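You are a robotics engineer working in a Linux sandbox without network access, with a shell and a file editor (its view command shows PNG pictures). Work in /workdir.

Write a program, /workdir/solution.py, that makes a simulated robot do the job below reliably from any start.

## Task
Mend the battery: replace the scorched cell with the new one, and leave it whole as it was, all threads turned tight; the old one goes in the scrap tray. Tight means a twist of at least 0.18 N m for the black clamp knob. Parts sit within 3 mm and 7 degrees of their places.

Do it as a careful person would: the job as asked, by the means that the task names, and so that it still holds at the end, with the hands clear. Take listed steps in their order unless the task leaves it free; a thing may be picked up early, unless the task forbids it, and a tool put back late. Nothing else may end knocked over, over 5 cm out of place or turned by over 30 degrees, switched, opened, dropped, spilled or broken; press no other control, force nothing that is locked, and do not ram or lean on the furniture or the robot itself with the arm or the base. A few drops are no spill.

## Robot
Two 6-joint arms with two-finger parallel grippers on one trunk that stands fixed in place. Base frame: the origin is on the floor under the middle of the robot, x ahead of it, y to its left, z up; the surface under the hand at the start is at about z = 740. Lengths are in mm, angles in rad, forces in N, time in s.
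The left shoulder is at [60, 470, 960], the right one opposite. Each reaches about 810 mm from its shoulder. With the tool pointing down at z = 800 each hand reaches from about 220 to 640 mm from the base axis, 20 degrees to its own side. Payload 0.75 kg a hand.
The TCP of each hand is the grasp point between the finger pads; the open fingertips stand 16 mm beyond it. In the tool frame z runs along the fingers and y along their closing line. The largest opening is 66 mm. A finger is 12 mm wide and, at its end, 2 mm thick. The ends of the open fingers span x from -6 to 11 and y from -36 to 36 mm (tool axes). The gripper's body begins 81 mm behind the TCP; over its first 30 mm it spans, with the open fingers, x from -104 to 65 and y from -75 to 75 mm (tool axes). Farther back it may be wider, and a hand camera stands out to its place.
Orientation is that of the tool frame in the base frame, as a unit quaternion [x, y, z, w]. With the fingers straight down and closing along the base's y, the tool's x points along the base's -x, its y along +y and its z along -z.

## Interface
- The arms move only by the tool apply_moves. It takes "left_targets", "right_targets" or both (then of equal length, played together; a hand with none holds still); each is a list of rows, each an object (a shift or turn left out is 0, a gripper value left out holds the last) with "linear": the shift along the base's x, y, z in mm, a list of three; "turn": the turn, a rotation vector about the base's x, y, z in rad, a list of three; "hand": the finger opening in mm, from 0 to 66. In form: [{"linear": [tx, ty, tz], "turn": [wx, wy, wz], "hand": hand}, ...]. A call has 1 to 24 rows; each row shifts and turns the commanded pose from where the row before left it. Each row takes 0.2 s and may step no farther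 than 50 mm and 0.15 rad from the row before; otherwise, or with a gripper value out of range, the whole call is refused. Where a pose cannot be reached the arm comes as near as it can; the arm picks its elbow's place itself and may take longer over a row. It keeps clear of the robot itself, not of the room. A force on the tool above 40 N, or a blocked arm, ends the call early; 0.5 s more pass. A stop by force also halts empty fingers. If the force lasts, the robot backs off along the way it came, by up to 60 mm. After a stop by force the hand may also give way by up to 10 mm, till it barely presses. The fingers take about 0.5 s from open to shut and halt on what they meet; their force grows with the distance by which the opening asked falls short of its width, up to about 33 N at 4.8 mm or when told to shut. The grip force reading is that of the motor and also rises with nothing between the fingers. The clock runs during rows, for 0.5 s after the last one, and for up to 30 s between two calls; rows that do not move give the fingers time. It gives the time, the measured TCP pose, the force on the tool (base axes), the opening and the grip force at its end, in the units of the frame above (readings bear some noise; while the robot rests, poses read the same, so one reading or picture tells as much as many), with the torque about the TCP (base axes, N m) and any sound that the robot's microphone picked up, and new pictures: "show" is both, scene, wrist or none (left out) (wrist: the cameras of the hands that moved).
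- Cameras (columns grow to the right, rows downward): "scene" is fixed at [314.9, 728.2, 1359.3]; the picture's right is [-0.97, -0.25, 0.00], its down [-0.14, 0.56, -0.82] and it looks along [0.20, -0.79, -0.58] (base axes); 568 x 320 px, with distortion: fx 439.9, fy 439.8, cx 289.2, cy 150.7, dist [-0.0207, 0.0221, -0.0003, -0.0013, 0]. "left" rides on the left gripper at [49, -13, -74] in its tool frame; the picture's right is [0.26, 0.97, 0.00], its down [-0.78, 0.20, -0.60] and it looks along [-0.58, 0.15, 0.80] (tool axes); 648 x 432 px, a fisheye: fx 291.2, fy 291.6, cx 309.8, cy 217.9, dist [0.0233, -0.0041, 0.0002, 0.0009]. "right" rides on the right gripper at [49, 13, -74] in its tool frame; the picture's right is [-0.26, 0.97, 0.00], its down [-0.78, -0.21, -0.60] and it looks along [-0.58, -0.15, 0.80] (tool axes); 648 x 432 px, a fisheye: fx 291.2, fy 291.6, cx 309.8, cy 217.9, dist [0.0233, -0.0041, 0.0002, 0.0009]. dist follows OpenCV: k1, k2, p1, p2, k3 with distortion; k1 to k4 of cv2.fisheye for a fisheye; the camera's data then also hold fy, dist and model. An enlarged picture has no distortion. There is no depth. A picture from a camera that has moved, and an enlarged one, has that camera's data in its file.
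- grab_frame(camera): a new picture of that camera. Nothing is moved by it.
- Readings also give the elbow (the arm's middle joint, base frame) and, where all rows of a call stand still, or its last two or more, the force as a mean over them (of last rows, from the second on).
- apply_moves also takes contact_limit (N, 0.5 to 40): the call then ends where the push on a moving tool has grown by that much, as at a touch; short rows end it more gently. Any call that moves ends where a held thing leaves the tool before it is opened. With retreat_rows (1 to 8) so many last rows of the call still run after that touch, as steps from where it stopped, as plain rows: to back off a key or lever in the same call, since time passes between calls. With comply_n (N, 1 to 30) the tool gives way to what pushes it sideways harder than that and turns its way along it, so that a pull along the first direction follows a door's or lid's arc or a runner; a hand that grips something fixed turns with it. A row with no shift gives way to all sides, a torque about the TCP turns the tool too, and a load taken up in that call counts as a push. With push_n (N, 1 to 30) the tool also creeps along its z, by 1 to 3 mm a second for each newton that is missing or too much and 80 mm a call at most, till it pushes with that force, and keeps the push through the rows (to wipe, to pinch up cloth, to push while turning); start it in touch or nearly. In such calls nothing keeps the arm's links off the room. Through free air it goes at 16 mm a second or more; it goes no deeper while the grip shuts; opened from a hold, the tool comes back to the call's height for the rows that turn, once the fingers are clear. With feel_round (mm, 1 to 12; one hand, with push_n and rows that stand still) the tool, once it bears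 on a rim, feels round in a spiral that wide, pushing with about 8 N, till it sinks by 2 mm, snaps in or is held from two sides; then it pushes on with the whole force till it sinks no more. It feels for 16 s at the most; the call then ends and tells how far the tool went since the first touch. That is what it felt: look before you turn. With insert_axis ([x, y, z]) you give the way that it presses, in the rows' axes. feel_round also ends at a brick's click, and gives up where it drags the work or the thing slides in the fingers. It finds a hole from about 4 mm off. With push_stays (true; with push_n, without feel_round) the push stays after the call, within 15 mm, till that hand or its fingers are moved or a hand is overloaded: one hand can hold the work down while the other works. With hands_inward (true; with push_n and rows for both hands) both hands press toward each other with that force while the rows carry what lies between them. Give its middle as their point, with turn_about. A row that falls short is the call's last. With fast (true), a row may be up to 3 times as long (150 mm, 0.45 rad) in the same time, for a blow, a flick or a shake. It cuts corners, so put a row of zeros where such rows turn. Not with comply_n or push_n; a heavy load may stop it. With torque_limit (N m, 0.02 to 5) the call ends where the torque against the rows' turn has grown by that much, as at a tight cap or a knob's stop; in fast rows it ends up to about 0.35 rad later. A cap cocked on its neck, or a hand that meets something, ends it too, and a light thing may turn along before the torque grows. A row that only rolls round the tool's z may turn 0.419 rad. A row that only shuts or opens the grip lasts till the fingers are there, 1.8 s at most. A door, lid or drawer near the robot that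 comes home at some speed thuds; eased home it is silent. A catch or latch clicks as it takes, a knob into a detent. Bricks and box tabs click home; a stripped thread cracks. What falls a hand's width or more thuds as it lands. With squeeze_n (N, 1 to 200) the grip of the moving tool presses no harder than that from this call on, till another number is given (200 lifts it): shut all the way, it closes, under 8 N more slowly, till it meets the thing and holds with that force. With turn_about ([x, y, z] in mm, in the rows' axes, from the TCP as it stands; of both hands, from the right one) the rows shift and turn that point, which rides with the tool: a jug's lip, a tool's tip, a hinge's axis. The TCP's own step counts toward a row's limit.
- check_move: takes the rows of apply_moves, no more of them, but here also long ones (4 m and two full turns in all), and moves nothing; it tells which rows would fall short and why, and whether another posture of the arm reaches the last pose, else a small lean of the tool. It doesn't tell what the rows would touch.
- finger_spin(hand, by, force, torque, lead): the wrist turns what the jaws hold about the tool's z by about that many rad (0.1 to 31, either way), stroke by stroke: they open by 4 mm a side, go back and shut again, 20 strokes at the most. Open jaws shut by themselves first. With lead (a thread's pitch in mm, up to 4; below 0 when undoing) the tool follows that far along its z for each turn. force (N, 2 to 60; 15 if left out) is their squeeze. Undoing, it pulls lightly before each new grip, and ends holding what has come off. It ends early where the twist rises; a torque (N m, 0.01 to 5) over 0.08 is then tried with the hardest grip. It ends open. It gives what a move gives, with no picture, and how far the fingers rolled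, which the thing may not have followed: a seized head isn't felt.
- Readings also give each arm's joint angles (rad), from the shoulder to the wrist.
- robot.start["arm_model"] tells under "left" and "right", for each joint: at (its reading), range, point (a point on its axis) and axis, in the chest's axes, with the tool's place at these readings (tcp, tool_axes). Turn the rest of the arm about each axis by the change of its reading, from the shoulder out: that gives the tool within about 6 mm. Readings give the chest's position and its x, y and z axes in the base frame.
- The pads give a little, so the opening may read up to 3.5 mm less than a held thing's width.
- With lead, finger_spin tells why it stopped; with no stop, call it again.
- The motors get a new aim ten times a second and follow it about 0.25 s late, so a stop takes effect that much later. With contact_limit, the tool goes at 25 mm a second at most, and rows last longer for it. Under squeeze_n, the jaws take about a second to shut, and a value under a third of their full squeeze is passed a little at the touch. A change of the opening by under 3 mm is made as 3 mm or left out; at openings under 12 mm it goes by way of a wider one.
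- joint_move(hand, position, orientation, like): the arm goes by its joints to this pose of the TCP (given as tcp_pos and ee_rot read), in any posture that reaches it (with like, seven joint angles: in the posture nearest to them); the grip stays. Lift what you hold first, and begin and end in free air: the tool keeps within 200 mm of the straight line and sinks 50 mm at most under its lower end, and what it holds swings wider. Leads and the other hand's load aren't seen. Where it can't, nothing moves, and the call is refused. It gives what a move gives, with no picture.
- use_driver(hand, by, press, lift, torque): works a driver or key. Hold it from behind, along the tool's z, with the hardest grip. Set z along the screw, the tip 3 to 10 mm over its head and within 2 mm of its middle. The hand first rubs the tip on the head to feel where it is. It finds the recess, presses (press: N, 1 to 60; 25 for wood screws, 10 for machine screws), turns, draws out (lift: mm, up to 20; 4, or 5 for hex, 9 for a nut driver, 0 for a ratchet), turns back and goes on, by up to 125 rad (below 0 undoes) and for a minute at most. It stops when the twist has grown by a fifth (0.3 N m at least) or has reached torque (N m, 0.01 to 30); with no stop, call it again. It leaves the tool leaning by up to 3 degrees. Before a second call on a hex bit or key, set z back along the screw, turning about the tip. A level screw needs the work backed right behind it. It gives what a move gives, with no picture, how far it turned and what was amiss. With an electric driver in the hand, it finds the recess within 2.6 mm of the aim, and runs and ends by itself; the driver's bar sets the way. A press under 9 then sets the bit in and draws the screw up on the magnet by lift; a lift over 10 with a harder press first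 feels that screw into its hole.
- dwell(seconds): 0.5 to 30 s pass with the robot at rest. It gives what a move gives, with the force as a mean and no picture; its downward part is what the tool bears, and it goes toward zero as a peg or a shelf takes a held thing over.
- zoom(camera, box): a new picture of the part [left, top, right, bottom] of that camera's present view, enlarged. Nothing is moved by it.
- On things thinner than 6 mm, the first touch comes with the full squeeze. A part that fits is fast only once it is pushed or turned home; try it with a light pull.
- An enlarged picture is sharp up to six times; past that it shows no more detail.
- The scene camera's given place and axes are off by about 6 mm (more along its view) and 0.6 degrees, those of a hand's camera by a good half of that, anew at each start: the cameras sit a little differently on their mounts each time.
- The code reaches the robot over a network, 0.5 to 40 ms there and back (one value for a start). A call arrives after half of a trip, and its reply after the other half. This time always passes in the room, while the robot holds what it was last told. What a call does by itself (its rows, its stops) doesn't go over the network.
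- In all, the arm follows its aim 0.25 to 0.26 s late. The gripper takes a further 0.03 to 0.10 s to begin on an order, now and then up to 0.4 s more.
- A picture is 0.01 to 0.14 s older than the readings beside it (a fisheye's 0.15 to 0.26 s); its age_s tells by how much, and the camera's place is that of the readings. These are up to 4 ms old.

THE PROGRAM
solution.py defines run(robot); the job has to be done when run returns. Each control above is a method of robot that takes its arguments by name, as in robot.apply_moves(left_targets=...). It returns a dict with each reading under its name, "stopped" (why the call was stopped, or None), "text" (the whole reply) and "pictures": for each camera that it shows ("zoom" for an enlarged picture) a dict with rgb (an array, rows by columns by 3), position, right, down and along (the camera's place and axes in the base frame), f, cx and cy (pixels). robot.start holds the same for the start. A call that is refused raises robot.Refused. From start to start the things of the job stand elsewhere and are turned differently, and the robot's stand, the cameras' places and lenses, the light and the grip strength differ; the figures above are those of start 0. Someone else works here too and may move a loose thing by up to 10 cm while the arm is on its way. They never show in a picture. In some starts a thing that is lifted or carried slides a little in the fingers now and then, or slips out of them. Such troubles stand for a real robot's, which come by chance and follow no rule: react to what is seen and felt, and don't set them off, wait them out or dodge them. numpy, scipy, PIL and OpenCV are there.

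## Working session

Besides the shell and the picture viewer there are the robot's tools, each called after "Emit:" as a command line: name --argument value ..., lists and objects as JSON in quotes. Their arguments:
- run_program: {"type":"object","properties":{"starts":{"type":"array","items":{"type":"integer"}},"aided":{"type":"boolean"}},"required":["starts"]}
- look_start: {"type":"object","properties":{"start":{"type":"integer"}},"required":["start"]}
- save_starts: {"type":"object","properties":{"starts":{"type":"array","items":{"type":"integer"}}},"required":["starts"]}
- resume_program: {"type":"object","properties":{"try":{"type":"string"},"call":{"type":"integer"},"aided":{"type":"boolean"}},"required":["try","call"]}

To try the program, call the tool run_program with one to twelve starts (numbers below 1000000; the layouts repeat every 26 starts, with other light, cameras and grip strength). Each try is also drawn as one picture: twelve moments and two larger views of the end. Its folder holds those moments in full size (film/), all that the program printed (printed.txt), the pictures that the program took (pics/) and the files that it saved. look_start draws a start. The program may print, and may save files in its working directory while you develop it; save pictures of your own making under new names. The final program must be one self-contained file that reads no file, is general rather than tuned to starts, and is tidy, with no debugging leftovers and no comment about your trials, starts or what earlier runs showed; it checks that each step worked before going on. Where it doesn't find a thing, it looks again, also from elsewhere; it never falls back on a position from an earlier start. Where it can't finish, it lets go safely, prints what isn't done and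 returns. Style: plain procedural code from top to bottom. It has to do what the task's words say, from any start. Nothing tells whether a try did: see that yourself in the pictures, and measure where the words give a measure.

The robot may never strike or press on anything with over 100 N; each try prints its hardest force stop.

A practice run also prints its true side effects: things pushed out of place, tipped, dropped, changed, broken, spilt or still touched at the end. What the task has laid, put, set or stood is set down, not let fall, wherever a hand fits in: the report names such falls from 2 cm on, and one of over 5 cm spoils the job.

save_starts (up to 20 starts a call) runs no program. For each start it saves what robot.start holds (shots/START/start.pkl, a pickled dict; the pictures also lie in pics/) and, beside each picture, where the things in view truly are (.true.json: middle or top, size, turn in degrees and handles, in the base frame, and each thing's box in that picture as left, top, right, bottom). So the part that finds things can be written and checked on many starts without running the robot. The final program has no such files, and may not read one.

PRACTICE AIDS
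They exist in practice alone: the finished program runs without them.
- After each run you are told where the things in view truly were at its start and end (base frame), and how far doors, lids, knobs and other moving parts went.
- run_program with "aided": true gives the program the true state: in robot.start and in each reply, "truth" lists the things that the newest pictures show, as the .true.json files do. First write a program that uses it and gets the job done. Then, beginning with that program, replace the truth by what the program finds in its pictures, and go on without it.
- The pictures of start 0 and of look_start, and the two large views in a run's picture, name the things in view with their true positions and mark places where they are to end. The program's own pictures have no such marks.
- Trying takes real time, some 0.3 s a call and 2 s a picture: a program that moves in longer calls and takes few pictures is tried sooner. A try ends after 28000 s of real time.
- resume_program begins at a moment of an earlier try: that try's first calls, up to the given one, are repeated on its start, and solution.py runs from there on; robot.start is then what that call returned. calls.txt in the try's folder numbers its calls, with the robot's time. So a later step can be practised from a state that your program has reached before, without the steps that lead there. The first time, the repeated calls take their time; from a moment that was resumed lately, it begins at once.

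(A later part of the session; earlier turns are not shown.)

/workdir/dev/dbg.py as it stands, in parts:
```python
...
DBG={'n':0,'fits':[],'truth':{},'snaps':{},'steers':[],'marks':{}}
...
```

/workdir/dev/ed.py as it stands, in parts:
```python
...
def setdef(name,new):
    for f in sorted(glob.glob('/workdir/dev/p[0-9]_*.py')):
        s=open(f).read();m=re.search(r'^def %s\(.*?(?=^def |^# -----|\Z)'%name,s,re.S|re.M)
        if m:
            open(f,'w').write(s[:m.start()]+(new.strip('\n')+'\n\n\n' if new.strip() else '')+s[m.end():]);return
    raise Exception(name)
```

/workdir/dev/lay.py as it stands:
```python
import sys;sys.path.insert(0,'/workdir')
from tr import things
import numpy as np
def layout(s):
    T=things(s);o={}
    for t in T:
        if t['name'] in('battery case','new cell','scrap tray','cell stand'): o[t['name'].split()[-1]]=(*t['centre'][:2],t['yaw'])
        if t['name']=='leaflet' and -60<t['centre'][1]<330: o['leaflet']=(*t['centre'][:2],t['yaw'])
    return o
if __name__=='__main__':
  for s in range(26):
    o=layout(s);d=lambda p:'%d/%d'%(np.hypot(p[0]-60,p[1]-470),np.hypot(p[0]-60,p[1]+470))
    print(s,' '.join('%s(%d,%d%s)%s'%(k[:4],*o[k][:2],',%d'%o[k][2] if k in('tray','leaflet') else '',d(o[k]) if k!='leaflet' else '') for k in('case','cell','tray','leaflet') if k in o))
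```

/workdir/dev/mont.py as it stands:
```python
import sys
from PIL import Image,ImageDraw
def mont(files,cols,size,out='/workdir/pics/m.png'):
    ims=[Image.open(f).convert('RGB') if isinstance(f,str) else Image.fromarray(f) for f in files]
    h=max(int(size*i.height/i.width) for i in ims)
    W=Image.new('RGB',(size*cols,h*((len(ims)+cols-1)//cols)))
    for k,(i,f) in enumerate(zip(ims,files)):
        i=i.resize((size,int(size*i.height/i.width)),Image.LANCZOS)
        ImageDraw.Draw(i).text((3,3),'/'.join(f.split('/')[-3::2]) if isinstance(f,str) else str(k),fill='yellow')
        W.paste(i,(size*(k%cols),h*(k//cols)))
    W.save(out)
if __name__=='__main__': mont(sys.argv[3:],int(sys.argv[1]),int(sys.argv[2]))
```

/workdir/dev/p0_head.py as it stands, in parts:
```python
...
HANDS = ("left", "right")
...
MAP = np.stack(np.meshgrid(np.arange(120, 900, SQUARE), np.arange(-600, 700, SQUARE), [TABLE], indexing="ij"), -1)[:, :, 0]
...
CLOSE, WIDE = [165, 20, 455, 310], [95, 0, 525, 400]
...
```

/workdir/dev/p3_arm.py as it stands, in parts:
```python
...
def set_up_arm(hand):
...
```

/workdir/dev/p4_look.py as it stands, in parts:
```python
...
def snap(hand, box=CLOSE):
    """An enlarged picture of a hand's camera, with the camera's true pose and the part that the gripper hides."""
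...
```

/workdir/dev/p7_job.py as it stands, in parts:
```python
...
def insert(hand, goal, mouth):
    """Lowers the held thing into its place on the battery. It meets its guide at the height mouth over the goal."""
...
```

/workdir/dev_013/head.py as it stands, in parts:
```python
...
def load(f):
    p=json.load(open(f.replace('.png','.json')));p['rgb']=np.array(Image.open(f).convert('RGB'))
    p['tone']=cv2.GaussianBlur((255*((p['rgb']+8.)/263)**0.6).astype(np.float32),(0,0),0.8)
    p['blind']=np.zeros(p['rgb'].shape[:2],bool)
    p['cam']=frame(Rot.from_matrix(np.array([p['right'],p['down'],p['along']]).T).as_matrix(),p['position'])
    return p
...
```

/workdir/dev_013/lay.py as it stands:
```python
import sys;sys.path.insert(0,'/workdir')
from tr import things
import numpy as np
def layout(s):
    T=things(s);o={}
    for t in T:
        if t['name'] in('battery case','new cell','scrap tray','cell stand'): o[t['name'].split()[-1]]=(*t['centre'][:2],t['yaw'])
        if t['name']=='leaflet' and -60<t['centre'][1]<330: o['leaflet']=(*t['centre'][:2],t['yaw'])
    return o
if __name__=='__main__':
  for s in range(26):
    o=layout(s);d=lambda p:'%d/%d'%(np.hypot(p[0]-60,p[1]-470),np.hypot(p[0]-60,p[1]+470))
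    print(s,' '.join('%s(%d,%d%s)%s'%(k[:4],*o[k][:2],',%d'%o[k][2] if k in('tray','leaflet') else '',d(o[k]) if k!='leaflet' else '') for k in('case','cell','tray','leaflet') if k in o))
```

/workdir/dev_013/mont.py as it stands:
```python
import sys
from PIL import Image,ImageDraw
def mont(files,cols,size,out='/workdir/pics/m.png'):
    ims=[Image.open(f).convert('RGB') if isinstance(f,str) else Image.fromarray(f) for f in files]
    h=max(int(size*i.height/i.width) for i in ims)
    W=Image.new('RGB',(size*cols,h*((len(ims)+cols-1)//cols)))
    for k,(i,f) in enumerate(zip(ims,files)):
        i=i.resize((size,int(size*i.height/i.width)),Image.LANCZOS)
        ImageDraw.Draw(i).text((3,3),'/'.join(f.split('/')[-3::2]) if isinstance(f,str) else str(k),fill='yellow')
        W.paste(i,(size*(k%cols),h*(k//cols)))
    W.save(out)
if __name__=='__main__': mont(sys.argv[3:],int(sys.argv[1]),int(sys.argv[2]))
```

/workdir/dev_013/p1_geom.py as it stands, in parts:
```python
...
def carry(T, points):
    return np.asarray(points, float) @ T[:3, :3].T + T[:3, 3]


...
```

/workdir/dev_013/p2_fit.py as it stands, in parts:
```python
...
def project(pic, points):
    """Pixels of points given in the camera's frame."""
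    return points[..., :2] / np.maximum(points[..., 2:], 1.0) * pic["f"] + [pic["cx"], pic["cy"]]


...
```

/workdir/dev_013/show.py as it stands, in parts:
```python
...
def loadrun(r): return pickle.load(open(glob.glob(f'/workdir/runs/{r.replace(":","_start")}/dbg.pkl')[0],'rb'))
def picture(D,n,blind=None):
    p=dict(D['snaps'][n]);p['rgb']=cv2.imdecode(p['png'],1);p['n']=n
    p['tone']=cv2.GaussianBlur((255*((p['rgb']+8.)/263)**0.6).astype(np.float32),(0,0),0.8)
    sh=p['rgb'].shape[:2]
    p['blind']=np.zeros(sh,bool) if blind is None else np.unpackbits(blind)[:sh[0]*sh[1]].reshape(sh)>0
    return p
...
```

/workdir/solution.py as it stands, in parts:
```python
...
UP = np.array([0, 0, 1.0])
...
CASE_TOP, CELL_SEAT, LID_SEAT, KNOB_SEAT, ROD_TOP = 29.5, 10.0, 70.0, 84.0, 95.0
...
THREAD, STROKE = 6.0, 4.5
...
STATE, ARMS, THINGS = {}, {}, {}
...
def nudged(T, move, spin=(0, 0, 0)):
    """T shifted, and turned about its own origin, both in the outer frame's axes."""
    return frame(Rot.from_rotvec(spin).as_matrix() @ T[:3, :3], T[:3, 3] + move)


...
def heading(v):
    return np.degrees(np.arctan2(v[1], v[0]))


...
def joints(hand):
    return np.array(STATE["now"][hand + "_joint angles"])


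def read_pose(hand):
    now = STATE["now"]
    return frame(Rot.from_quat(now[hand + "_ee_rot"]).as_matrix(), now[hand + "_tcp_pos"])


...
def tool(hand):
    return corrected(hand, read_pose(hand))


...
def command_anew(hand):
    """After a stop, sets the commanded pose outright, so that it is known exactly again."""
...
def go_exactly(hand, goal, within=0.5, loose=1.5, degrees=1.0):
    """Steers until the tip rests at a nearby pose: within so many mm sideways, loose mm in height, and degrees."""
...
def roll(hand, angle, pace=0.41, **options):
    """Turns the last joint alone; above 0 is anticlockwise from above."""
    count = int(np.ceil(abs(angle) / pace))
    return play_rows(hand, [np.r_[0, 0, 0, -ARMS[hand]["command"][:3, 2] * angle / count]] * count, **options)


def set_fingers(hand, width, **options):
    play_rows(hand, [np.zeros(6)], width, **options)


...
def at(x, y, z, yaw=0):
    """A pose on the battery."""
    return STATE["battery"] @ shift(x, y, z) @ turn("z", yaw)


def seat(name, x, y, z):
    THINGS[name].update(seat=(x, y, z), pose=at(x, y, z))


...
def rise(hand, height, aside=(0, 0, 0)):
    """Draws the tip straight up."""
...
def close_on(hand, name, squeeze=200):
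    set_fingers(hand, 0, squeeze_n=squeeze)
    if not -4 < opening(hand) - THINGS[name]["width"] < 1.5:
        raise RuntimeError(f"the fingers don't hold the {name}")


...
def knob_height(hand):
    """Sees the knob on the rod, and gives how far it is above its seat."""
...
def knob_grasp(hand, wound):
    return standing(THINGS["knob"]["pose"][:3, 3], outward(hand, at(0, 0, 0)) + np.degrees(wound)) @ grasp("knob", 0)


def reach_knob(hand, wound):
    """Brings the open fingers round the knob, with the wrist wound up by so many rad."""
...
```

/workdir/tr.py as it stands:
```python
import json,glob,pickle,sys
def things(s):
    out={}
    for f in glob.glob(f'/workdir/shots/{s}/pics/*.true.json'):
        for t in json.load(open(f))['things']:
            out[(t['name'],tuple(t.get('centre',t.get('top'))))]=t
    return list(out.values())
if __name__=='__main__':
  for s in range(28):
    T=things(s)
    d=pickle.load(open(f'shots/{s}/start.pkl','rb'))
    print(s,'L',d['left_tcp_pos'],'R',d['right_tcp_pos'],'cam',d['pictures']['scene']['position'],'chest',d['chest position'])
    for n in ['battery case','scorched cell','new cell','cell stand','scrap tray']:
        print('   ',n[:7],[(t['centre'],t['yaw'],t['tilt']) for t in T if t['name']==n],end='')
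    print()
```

View /workdir/pics/m.png

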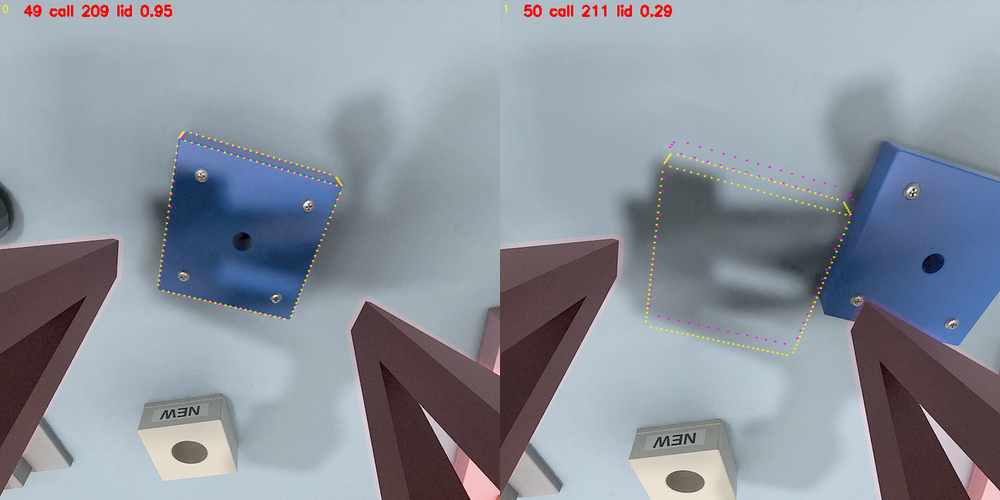

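```bash
cd /workdir && grep -v '^$' runs/015_start2/printed.txt | cut -c1-150 | sed -n '1,3p;18,80p'
```

```text
0 0.15 lead -0.006 M [0.06, -0.14, 0.06] F [4.4, -4.4, 0.5] w 26.5 33.2 [0.3 0.3 0. ] [(833.0, 53.0), (791.0, -90.0)]
0 0.3 lead -0.009 M [0.04, 0.03, 0.06] F [3.2, -4.1, -0.1] w 26.5 32.5 [ 0.3  0.2 -0.1] [(832.0, 44.0), (791.0, -90.0)]
0 0.45 lead -0.004 M [0.1, 0.0, 0.08] F [5.2, -4.9, -1.0] w 26.5 32.8 [ 0.4  0.2 -0.1] [(832.0, 36.0), (791.0, -90.0)]
0 2.7 lead -0.009 M [-0.11, -0.18, 0.1] F [-7.2, 5.7, 0.6] w 26.5 32.8 [0.8 4.1 1.9] [(834.0, -92.0), (792.0, -90.0)]
0 2.85 lead -0.008 M [-0.07, -0.17, 0.12] F [-5.5, 4.8, 0.7] w 26.5 33.4 [1.1 4.2 2. ] [(834.0, -101.0), (792.0, -90.0)]
0 3.0 lead -0.002 M [0.09, -0.07, 0.12] F [-0.8, 0.7, -0.5] w 26.5 32.9 [1.6 4.1 2.1] [(834.0, -109.0), (792.0, -90.0)]
0 3.15 lead -0.003 M [-0.16, -0.27, 0.1] F [-7.5, 6.3, -3.8] w 26.5 33.2 [2.7 4.  2.2] [(834.0, -118.0), (793.0, -90.0)]
0 3.3 lead 0.004 M [-0.12, -0.41, 0.12] F [1.9, -2.1, -1.2] w 26.5 33.1 [2.4 1.8 1.5] [(833.0, -126.0), (792.0, -90.0)]
0 3.45 lead 0.008 M [-0.09, -0.03, 0.12] F [6.7, -5.0, -0.2] w 26.5 33.3 [2.4 1.7 1.6] [(833.0, -135.0), (792.0, -90.0)]
0 3.6 lead 0.013 M [-0.08, -0.04, 0.12] F [4.9, -6.0, 0.0] w 26.5 32.8 [2.5 1.5 1.6] [(833.0, -143.0), (792.0, -90.0)]
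0 3.75 lead 0.009 M [-0.09, -0.04, 0.13] F [6.2, -7.5, -0.2] w 26.5 33.2 [2.6 1.3 1.5] [(833.0, -152.0), (792.0, -90.0)]
0 3.9 lead 0.016 M [-0.05, -0.05, 0.14] F [5.5, -6.9, 0.0] w 26.5 32.8 [2.8 1.1 1.5] [(833.0, -160.0), (792.0, -90.0)]
0 4.05 lead 0.018 M [-0.02, -0.08, 0.17] F [7.8, -8.0, 1.6] w 26.5 33.1 [2.7 0.6 1.1] [(833.0, -169.0), (792.0, -90.0)]
0 4.2 lead 0.019 M [-0.07, -0.09, 0.17] F [8.6, -9.1, 0.8] w 26.5 32.5 [ 2.4 -0.1  1. ] [(833.0, -177.0), (791.0, -90.0)]
0 4.35 lead 0.018 M [-0.11, -0.19, 0.18] F [7.7, -7.8, -0.9] w 26.5 33.0 [ 2.  -0.3  0.9] [(833.0, 174.0), (791.0, -90.0)]
0 4.5 lead 0.018 M [-0.09, -0.1, 0.29] F [8.3, -9.1, 1.5] w 26.5 33.2 [ 1.8 -0.2  0.6] [(832.0, 166.0), (791.0, -90.0)]
1 0.1 lead 0.022 M [-0.01, -0.21, 0.29] F [1.5, -0.4, 1.8] w 26.3 32.6 [ 2.4  5.8 -5.3] [(832.0, 162.0), (791.0, -91.0)]
1 0.2 lead 0.019 M [-0.01, -0.27, 0.25] F [0.4, 1.4, -0.2] w 26.3 33.1 [ 2.6  6.  -5.1] [(832.0, 157.0), (791.0, -91.0)]
1 0.3 lead 0.018 M [0.11, -0.14, 0.34] F [3.0, -2.7, -0.1] w 26.3 33.2 [ 2.9  5.9 -4.8] [(832.0, 152.0), (791.0, -91.0)]
1 0.4 lead 0.018 M [0.04, -0.08, 0.34] F [6.6, -5.0, 0.3] w 26.3 33.1 [ 3.3  5.8 -4.8] [(832.0, 146.0), (791.0, -91.0)]
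1 0.5 lead 0.017 M [0.1, -0.02, 0.26] F [3.4, -4.8, 0.7] w 26.5 32.6 [ 3.6  5.9 -4.9] [(832.0, 141.0), (791.0, -91.0)]
1 0.6 lead 0.017 M [0.02, -0.21, 0.29] F [2.2, 0.1, 0.0] w 26.5 32.9 [ 3.   6.3 -3.9] [(833.0, 137.0), (792.0, -90.0)]
1 0.7 lead 0.014 M [-0.2, -0.33, 0.39] F [-1.4, 2.4, 0.9] w 26.5 33.2 [ 3.2  6.6 -3.4] [(833.0, 134.0), (792.0, -90.0)]
1 0.8 lead 0.013 M [-0.22, -0.32, 0.32] F [-1.6, 1.3, -4.8] w 26.5 32.9 [ 2.8  6.3 -2.9] [(834.0, 133.0), (792.0, -90.0)]
1 0.9 lead 0.005 M [-0.21, -0.26, 0.18] F [-5.5, 4.5, -5.1] w 26.5 32.5 [ 2.7  6.  -1. ] [(835.0, 133.0), (794.0, -90.0)]
1 1.0 lead 0.012 M [-0.25, -0.35, 0.34] F [-2.7, 2.7, -2.9] w 26.5 32.6 [ 2.8  5.9 -0.5] [(836.0, 132.0), (794.0, -90.0)]
1 1.1 lead 0.009 M [-0.28, -0.27, 0.28] F [-0.8, 1.3, -1.6] w 26.3 32.9 [2.5 5.1 0.1] [(836.0, 131.0), (795.0, -90.0)]
1 1.2 lead 0.003 M [-0.06, -0.07, 0.21] F [1.3, -0.5, -0.7] w 26.3 33.8 [2.3 4.2 1. ] [(836.0, 131.0), (795.0, -90.0)]
1 1.3 lead 0.007 M [0.07, 0.05, 0.29] F [1.4, -2.4, -3.8] w 26.3 33.2 [2.4 3.4 0.7] [(836.0, 130.0), (795.0, -90.0)]
1 1.4 lead 0.011 M [-0.22, 0.01, 0.31] F [-4.4, 2.9, -5.1] w 26.3 33.2 [1.7 3.7 1.2] [(837.0, 129.0), (795.0, -90.0)]
1 1.5 lead 0.01 M [-0.34, -0.2, 0.3] F [-5.1, 3.2, -2.8] w 26.3 33.6 [0.8 3.6 1.9] [(837.0, 128.0), (796.0, -90.0)]
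1 1.6 lead 0.01 M [-0.26, -0.14, 0.32] F [-6.1, 3.9, -2.1] w 26.3 33.4 [0.9 2.9 2.1] [(837.0, 127.0), (796.0, -90.0)]
1 1.7 lead 0.002 M [-0.44, 0.01, 0.28] F [-7.2, 4.4, -3.2] w 26.3 33.2 [0.6 2.4 2.2] [(837.0, 127.0), (796.0, -90.0)]
1 1.8 lead 0.01 M [-0.28, -0.09, 0.26] F [-7.7, 4.4, -1.6] w 26.5 33.2 [0.  2.2 2.1] [(837.0, 126.0), (796.0, -90.0)]
1 1.9 lead 0.008 M [-0.18, -0.05, 0.21] F [-3.8, 2.6, -0.3] w 26.5 32.3 [0.3 2.  1.9] [(837.0, 125.0), (795.0, -90.0)]
1 2.0 lead 0.005 M [-0.08, -0.07, 0.18] F [-3.3, 2.6, -1.6] w 26.5 33.4 [-0.2  2.1  1.7] [(836.0, 125.0), (795.0, -90.0)]
1 2.1 lead 0.004 M [-0.01, -0.01, 0.24] F [-1.6, 0.1, -2.7] w 26.5 32.9 [-0.3  2.1  1.5] [(836.0, 124.0), (795.0, -90.0)]
1 2.2 lead 0.017 M [-0.2, -0.14, 0.33] F [-7.0, 5.0, -4.0] w 26.3 33.0 [-0.4  2.5  1.4] [(836.0, 124.0), (795.0, -90.0)]
1 2.3 lead 0.017 M [-0.04, 0.16, 0.33] F [-0.7, -1.0, -1.4] w 26.3 32.8 [-0.3  2.5  1.4] [(836.0, 123.0), (795.0, -90.0)]
1 2.4 lead 0.016 M [0.05, 0.25, 0.29] F [3.1, -2.7, 0.8] w 26.3 32.9 [0.  2.8 1.3] [(835.0, 123.0), (794.0, -90.0)]
1 2.5 lead 0.022 M [-0.04, 0.01, 0.34] F [-5.7, 4.5, -1.6] w 26.0 33.0 [0.1 3.5 1.1] [(835.0, 122.0), (794.0, -90.0)]
1 2.6 lead 0.022 M [-0.02, -0.04, 0.37] F [-8.2, 5.5, -3.0] w 26.3 32.8 [0.  4.3 1.2] [(835.0, 122.0), (794.0, -90.0)]
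1 2.7 lead 0.025 M [-0.05, 0.11, 0.37] F [-7.0, 5.4, -2.7] w 26.3 33.1 [0.2 4.7 1.2] [(835.0, 122.0), (794.0, -90.0)]
1 2.8 lead 0.025 M [0.1, 0.2, 0.25] F [4.4, -4.1, 0.5] w 26.0 33.3 [ 0.8  4.9 -0.3] [(834.0, 121.0), (792.0, -90.0)]
1 2.9 lead 0.031 M [-0.04, -0.09, 0.33] F [-8.6, 7.4, -2.7] w 26.3 32.8 [0.6 5.7 0. ] [(834.0, 121.0), (792.0, -90.0)]
1 3.0 lead 0.03 M [-0.1, -0.1, 0.39] F [-7.9, 5.1, -4.5] w 26.3 32.9 [ 1.5  6.1 -0.1] [(834.0, 120.0), (792.0, -90.0)]
2 0.15 lead 0.016 M [-0.01, -0.23, 0.34] F [1.2, -1.0, 0.4] w 26.3 33.0 [ 2.2  5.9 -5.6] [(832.0, 119.0), (791.0, -91.0)]
2 0.3 lead 0.014 M [0.03, -0.15, 0.22] F [4.8, -2.1, 0.0] w 26.3 33.7 [ 2.8  7.2 -5.4] [(832.0, 119.0), (791.0, -91.0)]
2 0.45 lead 0.019 M [0.04, -0.17, 0.38] F [3.6, -3.4, -0.2] w 26.3 33.6 [ 3.9  8.3 -5. ] [(832.0, 118.0), (791.0, -91.0)]
2 0.6 lead 0.012 M [0.02, -0.28, 0.35] F [2.6, -2.3, 0.2] w 25.7 32.5 [ 5.5  9.2 -4.5] [(832.0, 118.0), (791.0, -90.0)]
2 0.75 lead 0.003 M [-0.18, -0.36, 0.1] F [-5.4, 4.3, -8.0] w 24.7 33.0 [ 5.1  9.4 -3. ] [(834.0, 119.0), (792.0, -90.0)]
   # 72 apply_moves stopped in row 5 (left hand): the held thing left the tool; the commanded pose is now the measured one []
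2 0.9 lead 0.001 M [0.08, 0.06, 0.03] F [3.6, -3.6, 0.4] w 0.0 23.6 [12.4 15.6 -0.5] [(834.0, 120.0), (793.0, -90.0)]
```

```bash
cd /workdir && cat > dev/mk.py <<'E'
"""mk.py x5 [run:start call] : builds solution.py"""
import sys,glob,pickle,base64,zlib
src=''.join(open(f).read() for f in sorted(glob.glob('/workdir/dev/p[0-9]_*.py')))
a=sys.argv[1:]
if a[:1]!=['final']:
    if a and ':' not in a[0]: src+='\n\n'+open(f'/workdir/dev/{a.pop(0)}.py').read()
    if a:
        D=pickle.load(open(f'/workdir/runs/{a[0].replace(":","_start")}/dbg.pkl','rb'))
        if int(a[1]) not in D['marks']: sys.exit(str(list(D['marks'])))
        src+='''
import base64,zlib,pickle
def restore(robot):
    s,a,t,tr=pickle.loads(zlib.decompress(base64.b64decode(%r)))
    STATE.update(s,robot=robot,now=robot.start);ARMS.update(a);THINGS.update(t);DBG['truth'].update(tr)
'''%base64.b64encode(zlib.compress(D['marks'][int(a[1])]))
    src+=open('/workdir/dev/dbg.py').read()
open('/workdir/solution.py','w').write(src.rstrip('\n')+'\n');compile(src,'s','exec');print(src.count('\n'),'lines')
E
cat > dev/x5.py <<'E'
def run(robot):
    STATE.update(robot=robot,now=robot.start)
    h='left';restore(robot);ARMS[h].update(command=nudged(read_pose(h),8*UP),sure=False);command_anew(h)
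    set_fingers(h,39);seat('knob',0,0,KNOB_SEAT+2);go_exactly(h,knob_grasp(h,STROKE/2));knob_height(h);reach_knob(h,STROKE/2);close_on(h,'knob')
    def rep(*a):
        r=STATE['now'];print('REP',*a,'M',r['left_moment'],r['left_width'],r['left_finger_force'],(inv(at(0,0,0))@tool(h))[:3,3].round(1),round(heading(tool(h)[:3,1]),1),[(t['centre'][2],t['yaw'],t['tilt']) for t in r.get('truth',[]) if 'knob' in t['name'] or 'case' in t['name']])
    rep('start')
    for lim,pace in((.05,.2),(.08,.2),(.08,.2),(.1,.1),(.15,.05),(.2,.03),(.25,.03),(.3,.03),(.35,.03),(.4,.03),(.45,.03),(.25,.01),(.3,.01),(.35,.01)):
        y0=joints(h)[6]
        s=roll(h,-(4.5 if pace>.1 else .7 if pace>.02 else .24),pace,torque_limit=lim);rep(lim,pace,bool(s),round(joints(h)[6]-y0,2))
        set_fingers(h,39);roll(h,abs(joints(h)[6]-y0));command_anew(h);g=knob_height(h);reach_knob(h,STROKE/2);close_on(h,'knob');rep('   gap',round(g,2))
    set_fingers(h,39);rise(h,25)
E
python3 dev/mk.py x5 014:2 250; python3 - <<'E'
import pickle,glob
for f in sorted(glob.glob('/workdir/runs/01[34]*/dbg.pkl')):
    D=pickle.load(open(f,'rb'));print(f,max(s['now']['left_finger_force'] for s in D['snaps'].values()))
E
```

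```text
1088 lines
/workdir/runs/013_start17/dbg.pkl 33.7
/workdir/runs/013_start2/dbg.pkl 33.5
/workdir/runs/013_start4/dbg.pkl 32.8
/workdir/runs/014_start10/dbg.pkl 33.5
/workdir/runs/014_start17/dbg.pkl 33.4
/workdir/runs/014_start2/dbg.pkl 33.4
/workdir/runs/014_start4/dbg.pkl 33.4
```

Emit:
resume_program --try "014_start2" --call 304 --aided true

```text
start 2: the program ran to its end; ended at 643 s after 130 calls; force stops 0; side effects: none; picture: runs/016_start2/film.png
truly, at the start (base frame, mm): green cell middle [484.0, 119.0, 782.0], turned -90.0 degrees; green cell middle [456.0, 119.0, 782.0], turned -90.0 degrees; new cell middle [380.0, 131.0, 772.0], turned 32.0 degrees; blue contact lid middle [470.0, 105.0, 817.0], turned -90.0 degrees; black clamp knob middle [470.0, 105.0, 832.0], turned -90.0 degrees; scorched cell middle [456.0, 91.0, 782.0], turned -90.0 degrees; scrap top [352.0, -44.0, 744.0], turned 67.0 degrees; scrap tray middle [352.0, -44.0, 754.0], turned 67.0 degrees; battery case middle [470.0, 105.0, 790.0], turned -90.0 degrees; cell stand middle [490.0, 245.0, 750.0], turned -90.0 degrees; brass contact ring middle [520.0, -220.0, 744.0], turned -90.0 degrees; ball bearing middle [485.0, -285.0, 745.0], turned -90.0 degrees; blue blade fuse middle [468.0, 426.0, 758.0], turned -90.0 degrees
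truly, at the end (base frame, mm): green cell middle [484.0, 119.0, 782.0], turned -89.0 degrees; green cell middle [484.0, 91.0, 782.0], turned -92.0 degrees; green cell middle [456.0, 119.0, 782.0], turned -89.0 degrees; new cell middle [456.0, 91.0, 782.0], turned 124.0 degrees; blue contact lid middle [470.0, 104.0, 817.0], turned -89.0 degrees; black clamp knob middle [470.0, 105.0, 832.0], turned 113.0 degrees; scorched cell middle [435.0, 331.0, 772.0], turned -155.0 degrees; scrap top [352.0, -44.0, 744.0], turned 67.0 degrees; battery case middle [470.0, 105.0, 790.0], turned -91.0 degrees; cell stand middle [490.0, 245.0, 750.0], turned -90.0 degrees; scrap tray middle [352.0, -44.0, 754.0], turned 67.0 degrees; ball bearing middle [485.0, -285.0, 745.0], turned -90.0 degrees; leaflet middle [773.0, 144.0, 873.0], turned -100.0 degrees; ball bearing middle [485.0, -355.0, 745.0], turned -90.0 degrees; brass contact ring middle [520.0, -220.0, 744.0], turned -90.0 degrees; brass contact ring middle [555.0, -285.0, 744.0], turned -90.0 degrees
```

```bash
cd /workdir && grep -E -A0 'REP|!!|Error' runs/016_start2/printed.txt | grep -v '^--'| cut -c1-150
```

```text
REP start M [-0.14, 0.0, -0.13] 26.3 33.0 [  1.3  -1.2 108.8] 176.9 [(833.0, 62.0, 1), (791.0, -90.0, 1)]
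REP 0.05 0.2 True -4.2 M [-0.01, 0.1, -0.19] 26.3 33.4 [  3.   -0.7 108.5] -63.7 [(832.0, -178.0, 1), (791.0, -90.0, 1)]
REP    gap 1.54 M [0.07, 0.15, -0.04] 26.5 32.9 [  0.2  -0.2 109.1] 177.4 [(832.0, -178.0, 1), (791.0, -90.0, 1)]
REP 0.08 0.2 True -0.2 M [-0.13, -0.18, -0.23] 26.5 32.8 [  0.1  -0.1 108.8] 166.1 [(832.0, 171.0, 1), (791.0, -89.0, 1)]
REP    gap 1.51 M [-0.04, -0.15, -0.02] 26.5 33.0 [ -0.4  -0.5 108.5] 177.3 [(832.0, 171.0, 0), (791.0, -90.0, 0)]
REP 0.08 0.2 True -0.12 M [0.08, 0.14, -0.25] 26.5 32.9 [ -0.2  -0.7 108.6] 170.5 [(832.0, 164.0, 0), (791.0, -89.0, 0)]
REP    gap 1.41 M [0.15, 0.02, 0.06] 26.0 32.9 [  0.4   0.2 107.8] 177.2 [(832.0, 163.0, 0), (791.0, -90.0, 0)]
REP 0.1 0.1 True -0.18 M [0.09, 0.1, -0.16] 26.0 33.1 [  0.4   0.3 107.8] 166.9 [(832.0, 154.0, 0), (791.0, -90.0, 0)]
REP    gap 1.49 M [0.02, 0.12, 0.05] 26.3 33.3 [ -0.5   0.8 107.2] 176.3 [(832.0, 154.0, 0), (791.0, -90.0, 0)]
REP 0.15 0.05 True -0.05 M [0.09, 0.24, -0.15] 26.3 33.5 [ -0.5   0.9 107.1] 173.6 [(832.0, 151.0, 0), (791.0, -90.0, 0)]
REP    gap 1.37 M [0.08, 0.01, 0.01] 26.3 33.0 [ -0.1   0.  107.9] 177.4 [(832.0, 151.0, 0), (791.0, -90.0, 0)]
REP 0.2 0.03 True -0.06 M [0.07, 0.11, -0.02] 26.3 32.7 [ -0.4  -0.2 107.9] 174.1 [(832.0, 149.0, 0), (791.0, -91.0, 0)]
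REP    gap 1.42 M [-0.01, 0.0, -0.06] 26.0 33.1 [ -0.1  -0.  106.6] 177.1 [(832.0, 149.0, 0), (791.0, -90.0, 0)]
REP 0.25 0.03 True -0.11 M [0.09, 0.32, 0.01] 26.3 33.6 [ -0.4   0.3 106.5] 171.0 [(832.0, 147.0, 0), (791.0, -91.0, 0)]
REP    gap 1.46 M [0.03, -0.13, 0.09] 26.0 33.1 [  0.4   0.2 107.6] 177.2 [(832.0, 147.0, 0), (791.0, -90.0, 0)]
REP 0.3 0.03 False -0.69 M [0.2, 0.29, 0.42] 26.3 33.1 [ -1.   -2.5 107.5] 137.5 [(832.0, 132.0, 1), (791.0, -91.0, 1)]
REP    gap 1.6 M [-0.02, 0.07, -0.01] 26.0 32.8 [ -0.4   0.7 106.7] 177.4 [(832.0, 132.0, 0), (791.0, -90.0, 0)]
REP 0.35 0.03 True -0.63 M [0.13, 0.1, -0.08] 26.0 33.0 [ -0.3   1.2 108.4] 141.4 [(832.0, 127.0, 1), (791.0, -90.0, 1)]
REP    gap 1.7 M [0.04, 0.13, 0.07] 26.3 33.5 [  0.4   0.3 107.7] 176.9 [(832.0, 128.0, 0), (791.0, -90.0, 0)]
REP 0.4 0.03 False -0.69 M [0.05, 0.17, 0.36] 26.0 33.4 [ -0.5  -1.4 108.7] 137.7 [(832.0, 122.0, 0), (791.0, -91.0, 1)]
REP    gap 1.79 M [-0.02, -0.1, 0.06] 26.3 33.3 [  0.5  -0.2 108.7] 177.2 [(832.0, 123.0, 0), (791.0, -90.0, 1)]
REP 0.45 0.03 False -0.69 M [-0.28, -0.19, 0.34] 26.3 33.7 [  1.1   3.  108.9] 138.2 [(832.0, 119.0, 0), (791.0, -91.0, 0)]
REP    gap 1.81 M [0.08, 0.03, 0.07] 26.5 32.9 [ -0.5   0.7 107.2] 177.7 [(832.0, 120.0, 1), (791.0, -90.0, 1)]
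REP 0.25 0.01 False -0.22 M [-0.06, -0.07, 0.35] 26.3 33.5 [  0.    3.  107.8] 165.4 [(832.0, 117.0, 1), (791.0, -91.0, 1)]
REP    gap 1.82 M [0.05, 0.12, -0.07] 26.5 33.0 [  0.6  -0.1 107.8] 177.6 [(832.0, 118.0, 0), (791.0, -90.0, 0)]
REP 0.3 0.01 False -0.21 M [0.07, -0.13, 0.31] 26.3 33.2 [ -0.1  -1.6 107.5] 165.0 [(832.0, 115.0, 0), (791.0, -91.0, 0)]
REP    gap 1.89 M [0.0, 0.08, -0.06] 26.5 32.7 [  0.    0.6 108.4] 177.7 [(832.0, 115.0, 0), (790.0, -91.0, 0)]
REP 0.35 0.01 False -0.23 M [0.1, 0.11, 0.37] 26.5 32.9 [  0.    1.1 108.7] 164.9 [(832.0, 113.0, 0), (791.0, -91.0, 0)]
REP    gap 1.98 M [-0.03, 0.02, -0.05] 26.3 32.7 [ -0.2  -0.6 109.1] 177.9 [(832.0, 113.0, 0), (790.0, -91.0, 0)]
```

```bash
cd /workdir && python3 dev/show.py 014:4 n4 n7 n11 n14 014:10 n4 n7 n11 n14 014:17 n4 n7 n11 n14 s400; python3 -c "
from tr import things
print([(s,t['name'],t['tilt']) for s in range(28) for t in things(s) if t.get('tilt') and 'cell' in t['name']])
import pickle
D=pickle.load(open('runs/014_start4/dbg.pkl','rb'));import cv2
for n in (3,4): s=D['snaps'][n];print(cv2.imdecode(s['png'],1).shape,s['f'],s['cx'],s['cy'],s['pose'].round(2))
import sys;sys.path.insert(0,'dev')
from lay import layout
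print([(s,layout(s).get('tray')) for s in (5,6,8,15,26,27)],[(s,layout(s).get('cell')) for s in (0,26,1,27)])"
```

```text
[]
(648, 648, 3) 501.0 323.3 455.7 [[-0.00000e+00  8.90000e-01  4.50000e-01  2.92450e+02]
 [ 1.00000e+00  2.00000e-02 -3.00000e-02 -5.47300e+01]
 [-3.00000e-02  4.50000e-01 -8.90000e-01  1.08584e+03]
 [ 0.00000e+00  0.00000e+00  0.00000e+00  1.00000e+00]]
(648, 648, 3) 277.8 323.4 362.5 [[-1.00000e-02  8.90000e-01  4.50000e-01  2.91860e+02]
 [ 1.00000e+00  2.00000e-02 -3.00000e-02 -5.57400e+01]
 [-4.00000e-02  4.50000e-01 -8.90000e-01  1.08765e+03]
 [ 0.00000e+00  0.00000e+00  0.00000e+00  1.00000e+00]]
[(5, None), (6, None), (8, None), (15, None), (26, (464.0, -9.0, -70.0)), (27, None)] [(0, (604.0, 181.0, 6.0)), (26, (603.0, 181.0, 6.0)), (1, (426.0, 220.0, -28.0)), (27, (426.0, 220.0, -28.0))]
```

View /workdir/pics/m.png

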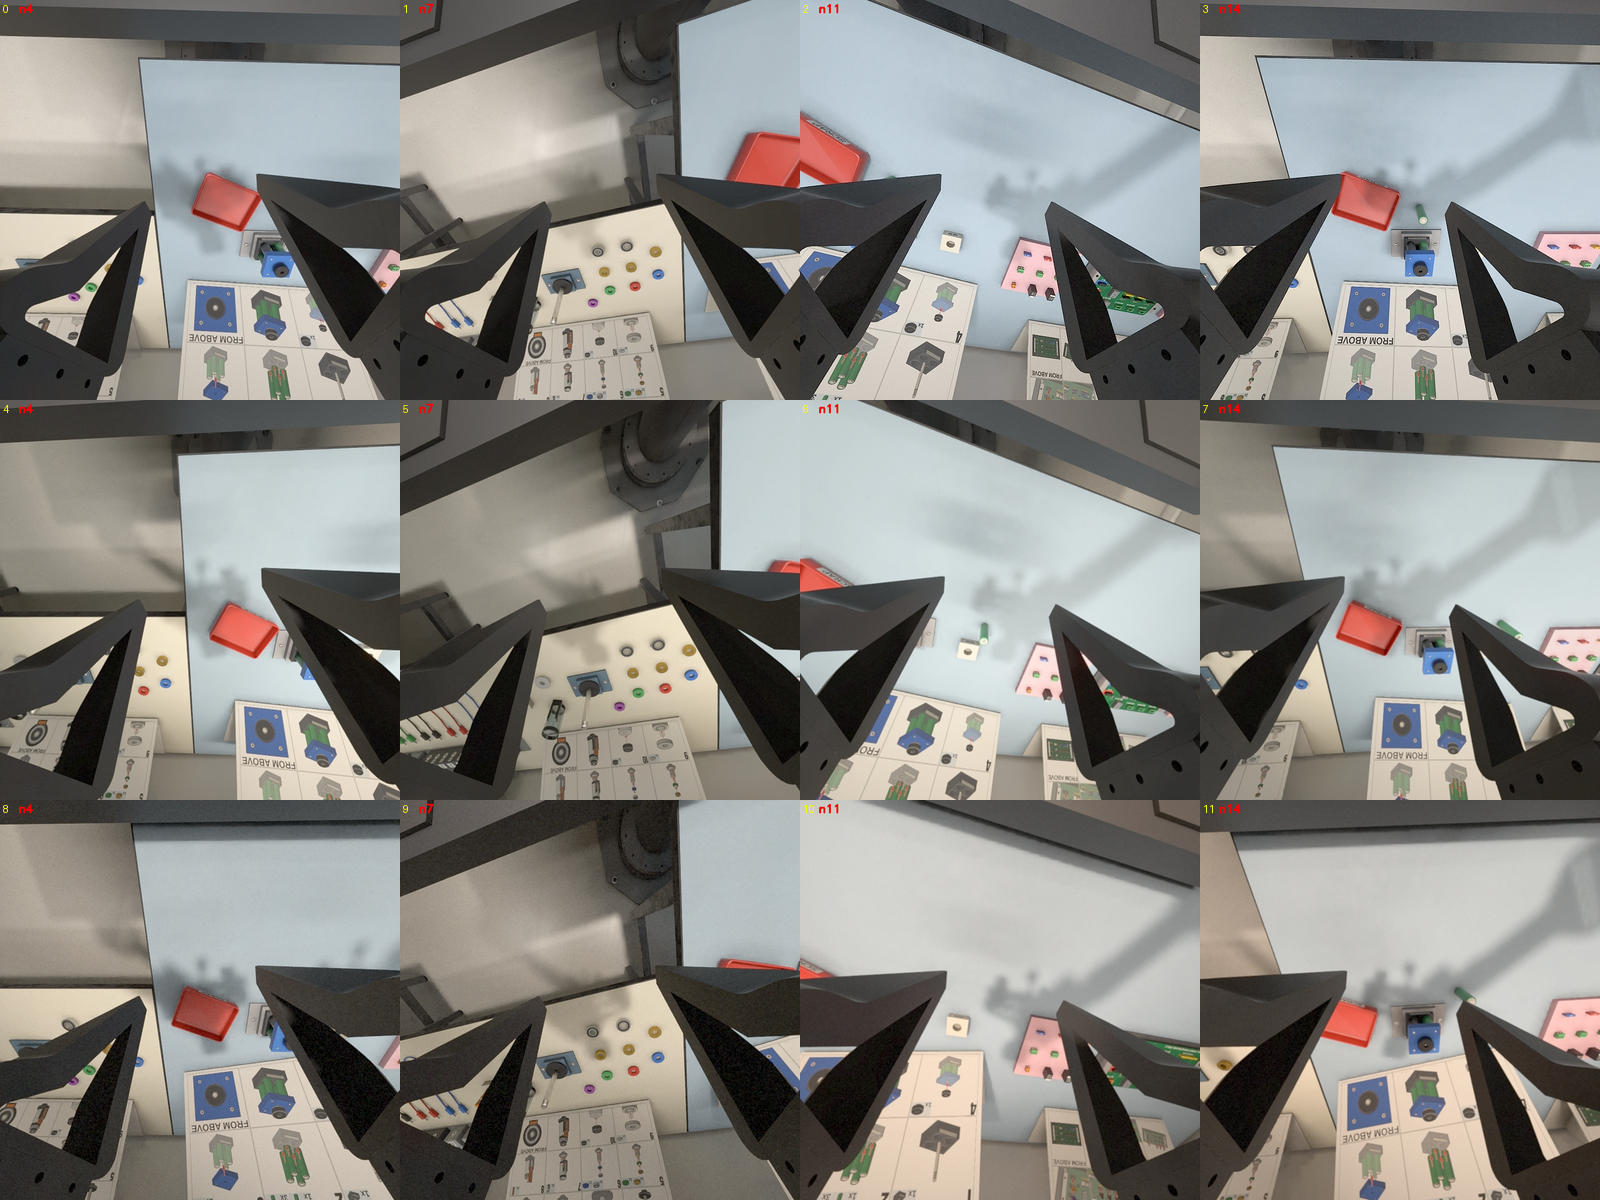

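```bash
cd /workdir && cat > dev/fish.py <<'E'
from show import *
sys.path.insert(0,'/workdir')
from tr import things
def wide(s,h):
    d=pickle.load(open(f'/workdir/shots/{s}/start.pkl','rb'));p=d['pictures'][h]
    K=np.array([[p['f'],0,p['cx']],[0,p.get('fy',p['f']),p['cy']],[0,0,1.]]);P=np.array([[277.8,0,323.4],[0,277.8,362.5],[0,0,1]])
    m=cv2.fisheye.initUndistortRectifyMap(K,np.array(p['dist'],float),np.eye(3),P,(648,648),cv2.CV_32FC1)
    rgb=cv2.remap(np.asarray(p['rgb']),*m,cv2.INTER_LINEAR)
    class R: 
        start=d
        def zoom(self,**k): return dict(pictures=dict(zoom=dict(rgb=rgb,f=277.8,cx=323.4,cy=362.5)))
    STATE.update(robot=R(),now=d);set_up_arm(h);sl=time.sleep;time.sleep=lambda t:0
    return snap(h,WIDE)
if __name__=='__main__':
    d=pickle.load(open(f'/workdir/shots/0/start.pkl','rb'));print(d['pictures']['left'].keys())
    print([(np.round(pickle.load(open(f'/workdir/shots/{s}/start.pkl','rb'))[h+'_tcp_pos']).astype(int).tolist()) for s in range(0,26,2) for h in HANDS])
    out={}
    for s in range(28):
        T=things(s)
        for h in HANDS:
            p=wide(s,h);im=cv2.GaussianBlur(p['rgb'].astype(np.float32),(0,0),1)+4
            def col(P):
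                q=carry(inv(p['pose']),P);u=project(p,q).round().astype(int);ok=(u>=0).all(1)&(u<648).all(1)&(q[:,2]>5);u=u[ok];u=u[~p['blind'][u[:,1],u[:,0]]];return im[u[:,1],u[:,0]]
            z=MAP[(MAP[...,0]>200)&(MAP[...,0]<600)&(abs(MAP[...,1]-100)<300)];c=col(z);w=np.median(c,0);out.setdefault('white',[]).append(w)
            feat=lambda c:np.c_[np.log(c/w)[:,0]-np.log(c/w)[:,1],np.log(c/w)[:,2]-np.log(c/w)[:,1],np.log(c/w).max(1)]
            for t in T:
                key={'new cell':lambda f:-f[:,0]-f[:,1],'scrap tray':lambda f:f[:,0],'blue contact lid':lambda f:f[:,1]-f[:,0],'black clamp knob':lambda f:-f[:,2]}.get(t['name'])
                if not key: continue
                g=np.array(list(product(range(-24,25,2),range(-24,25,2),[0])))+t['centre'];c=col(g)
                if len(c)<600: continue
                f=feat(c);out.setdefault(t['name'],[]).append(np.median(f[np.argsort(-key(f))[:100]],0))
    for k,v in out.items(): print(k,len(v),np.percentile(v,[0,10,50,90,100],axis=0).T)
E
cd dev && python3 fish.py
```

```text
dict_keys(['position', 'right', 'down', 'along', 'f', 'cx', 'cy', 'fy', 'dist', 'model', 'age_s', 'rgb'])
[[385, 293, 1026], [350, -30, 992], [297, 194, 1085], [285, -41, 1038], [400, 279, 1066], [285, -39, 1035], [391, 273, 999], [279, -74, 1085], [410, 313, 1006], [342, -85, 987], [357, 276, 990], [284, -47, 1045], [303, 185, 1072], [279, -73, 1039], [372, 191, 1016], [334, -113, 1026], [378, 248, 1003], [345, -74, 1023], [354, 222, 1010], [346, -63, 998], [383, 239, 1050], [343, -78, 1023], [354, 222, 1071], [280, -70, 1048], [406, 343, 1064], [347, -55, 959]]
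white 56 [[126.71 144.58 168.8  197.88 223.9 ]
 [104.22 147.39 184.17 216.37 237.64]
 [101.21 152.34 189.54 227.39 249.28]]
scrap tray 30 [[ 1.02  1.16  1.36  1.6   1.96]
 [-0.46 -0.36 -0.22 -0.18 -0.16]
 [-0.8  -0.18  0.07  0.31  0.34]]
new cell 24 [[-0.54 -0.51 -0.29 -0.15  0.01]
 [-0.46 -0.35 -0.21 -0.15 -0.05]
 [-0.76 -0.71 -0.48 -0.16  0.1 ]]
blue contact lid 4 [[-0.6  -0.59 -0.53 -0.44 -0.41]
 [ 0.5   0.51  0.53  0.55  0.55]
 [-0.01 -0.01  0.02  0.04  0.05]]
black clamp knob 3 [[ 0.05  0.05  0.08  0.1   0.11]
 [-0.    0.    0.02  0.02  0.02]
 [-1.38 -1.35 -1.19 -1.17 -1.16]]
```

```bash
cd /workdir/dev && cat > t1.py <<'E'
from show import *
ims=[]
for r,n in (('014:4',14),('014:10',11),('014:17',14),('014:17',4),('014:2',14),('014:2',4),('014:4',206),('014:2',221)):
    p=picture(loadrun(r),n);im=cv2.GaussianBlur(p['rgb'].astype(np.float32),(0,0),1.5)+4
    w=np.median(im[120:260,250:450].reshape(-1,3),0);L=np.log(im/w)
    red,blue,light=L[...,0]-L[...,1],L[...,2]-L[...,1],L.max(2)
    warm=red-blue
    v=cv2.applyColorMap(np.clip(128+warm/0.4*128,0,255).astype(np.uint8),cv2.COLORMAP_JET)[...,::-1].copy();v[light<-1.2]=0
    v[:12]=cv2.applyColorMap(np.linspace(0,255,648).astype(np.uint8)[None],cv2.COLORMAP_JET)[...,::-1];v[:20,::81]=0
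    ims.append(v)
mont(ims,4,400)
E
python3 t1.py
```

```text
(no output)
```

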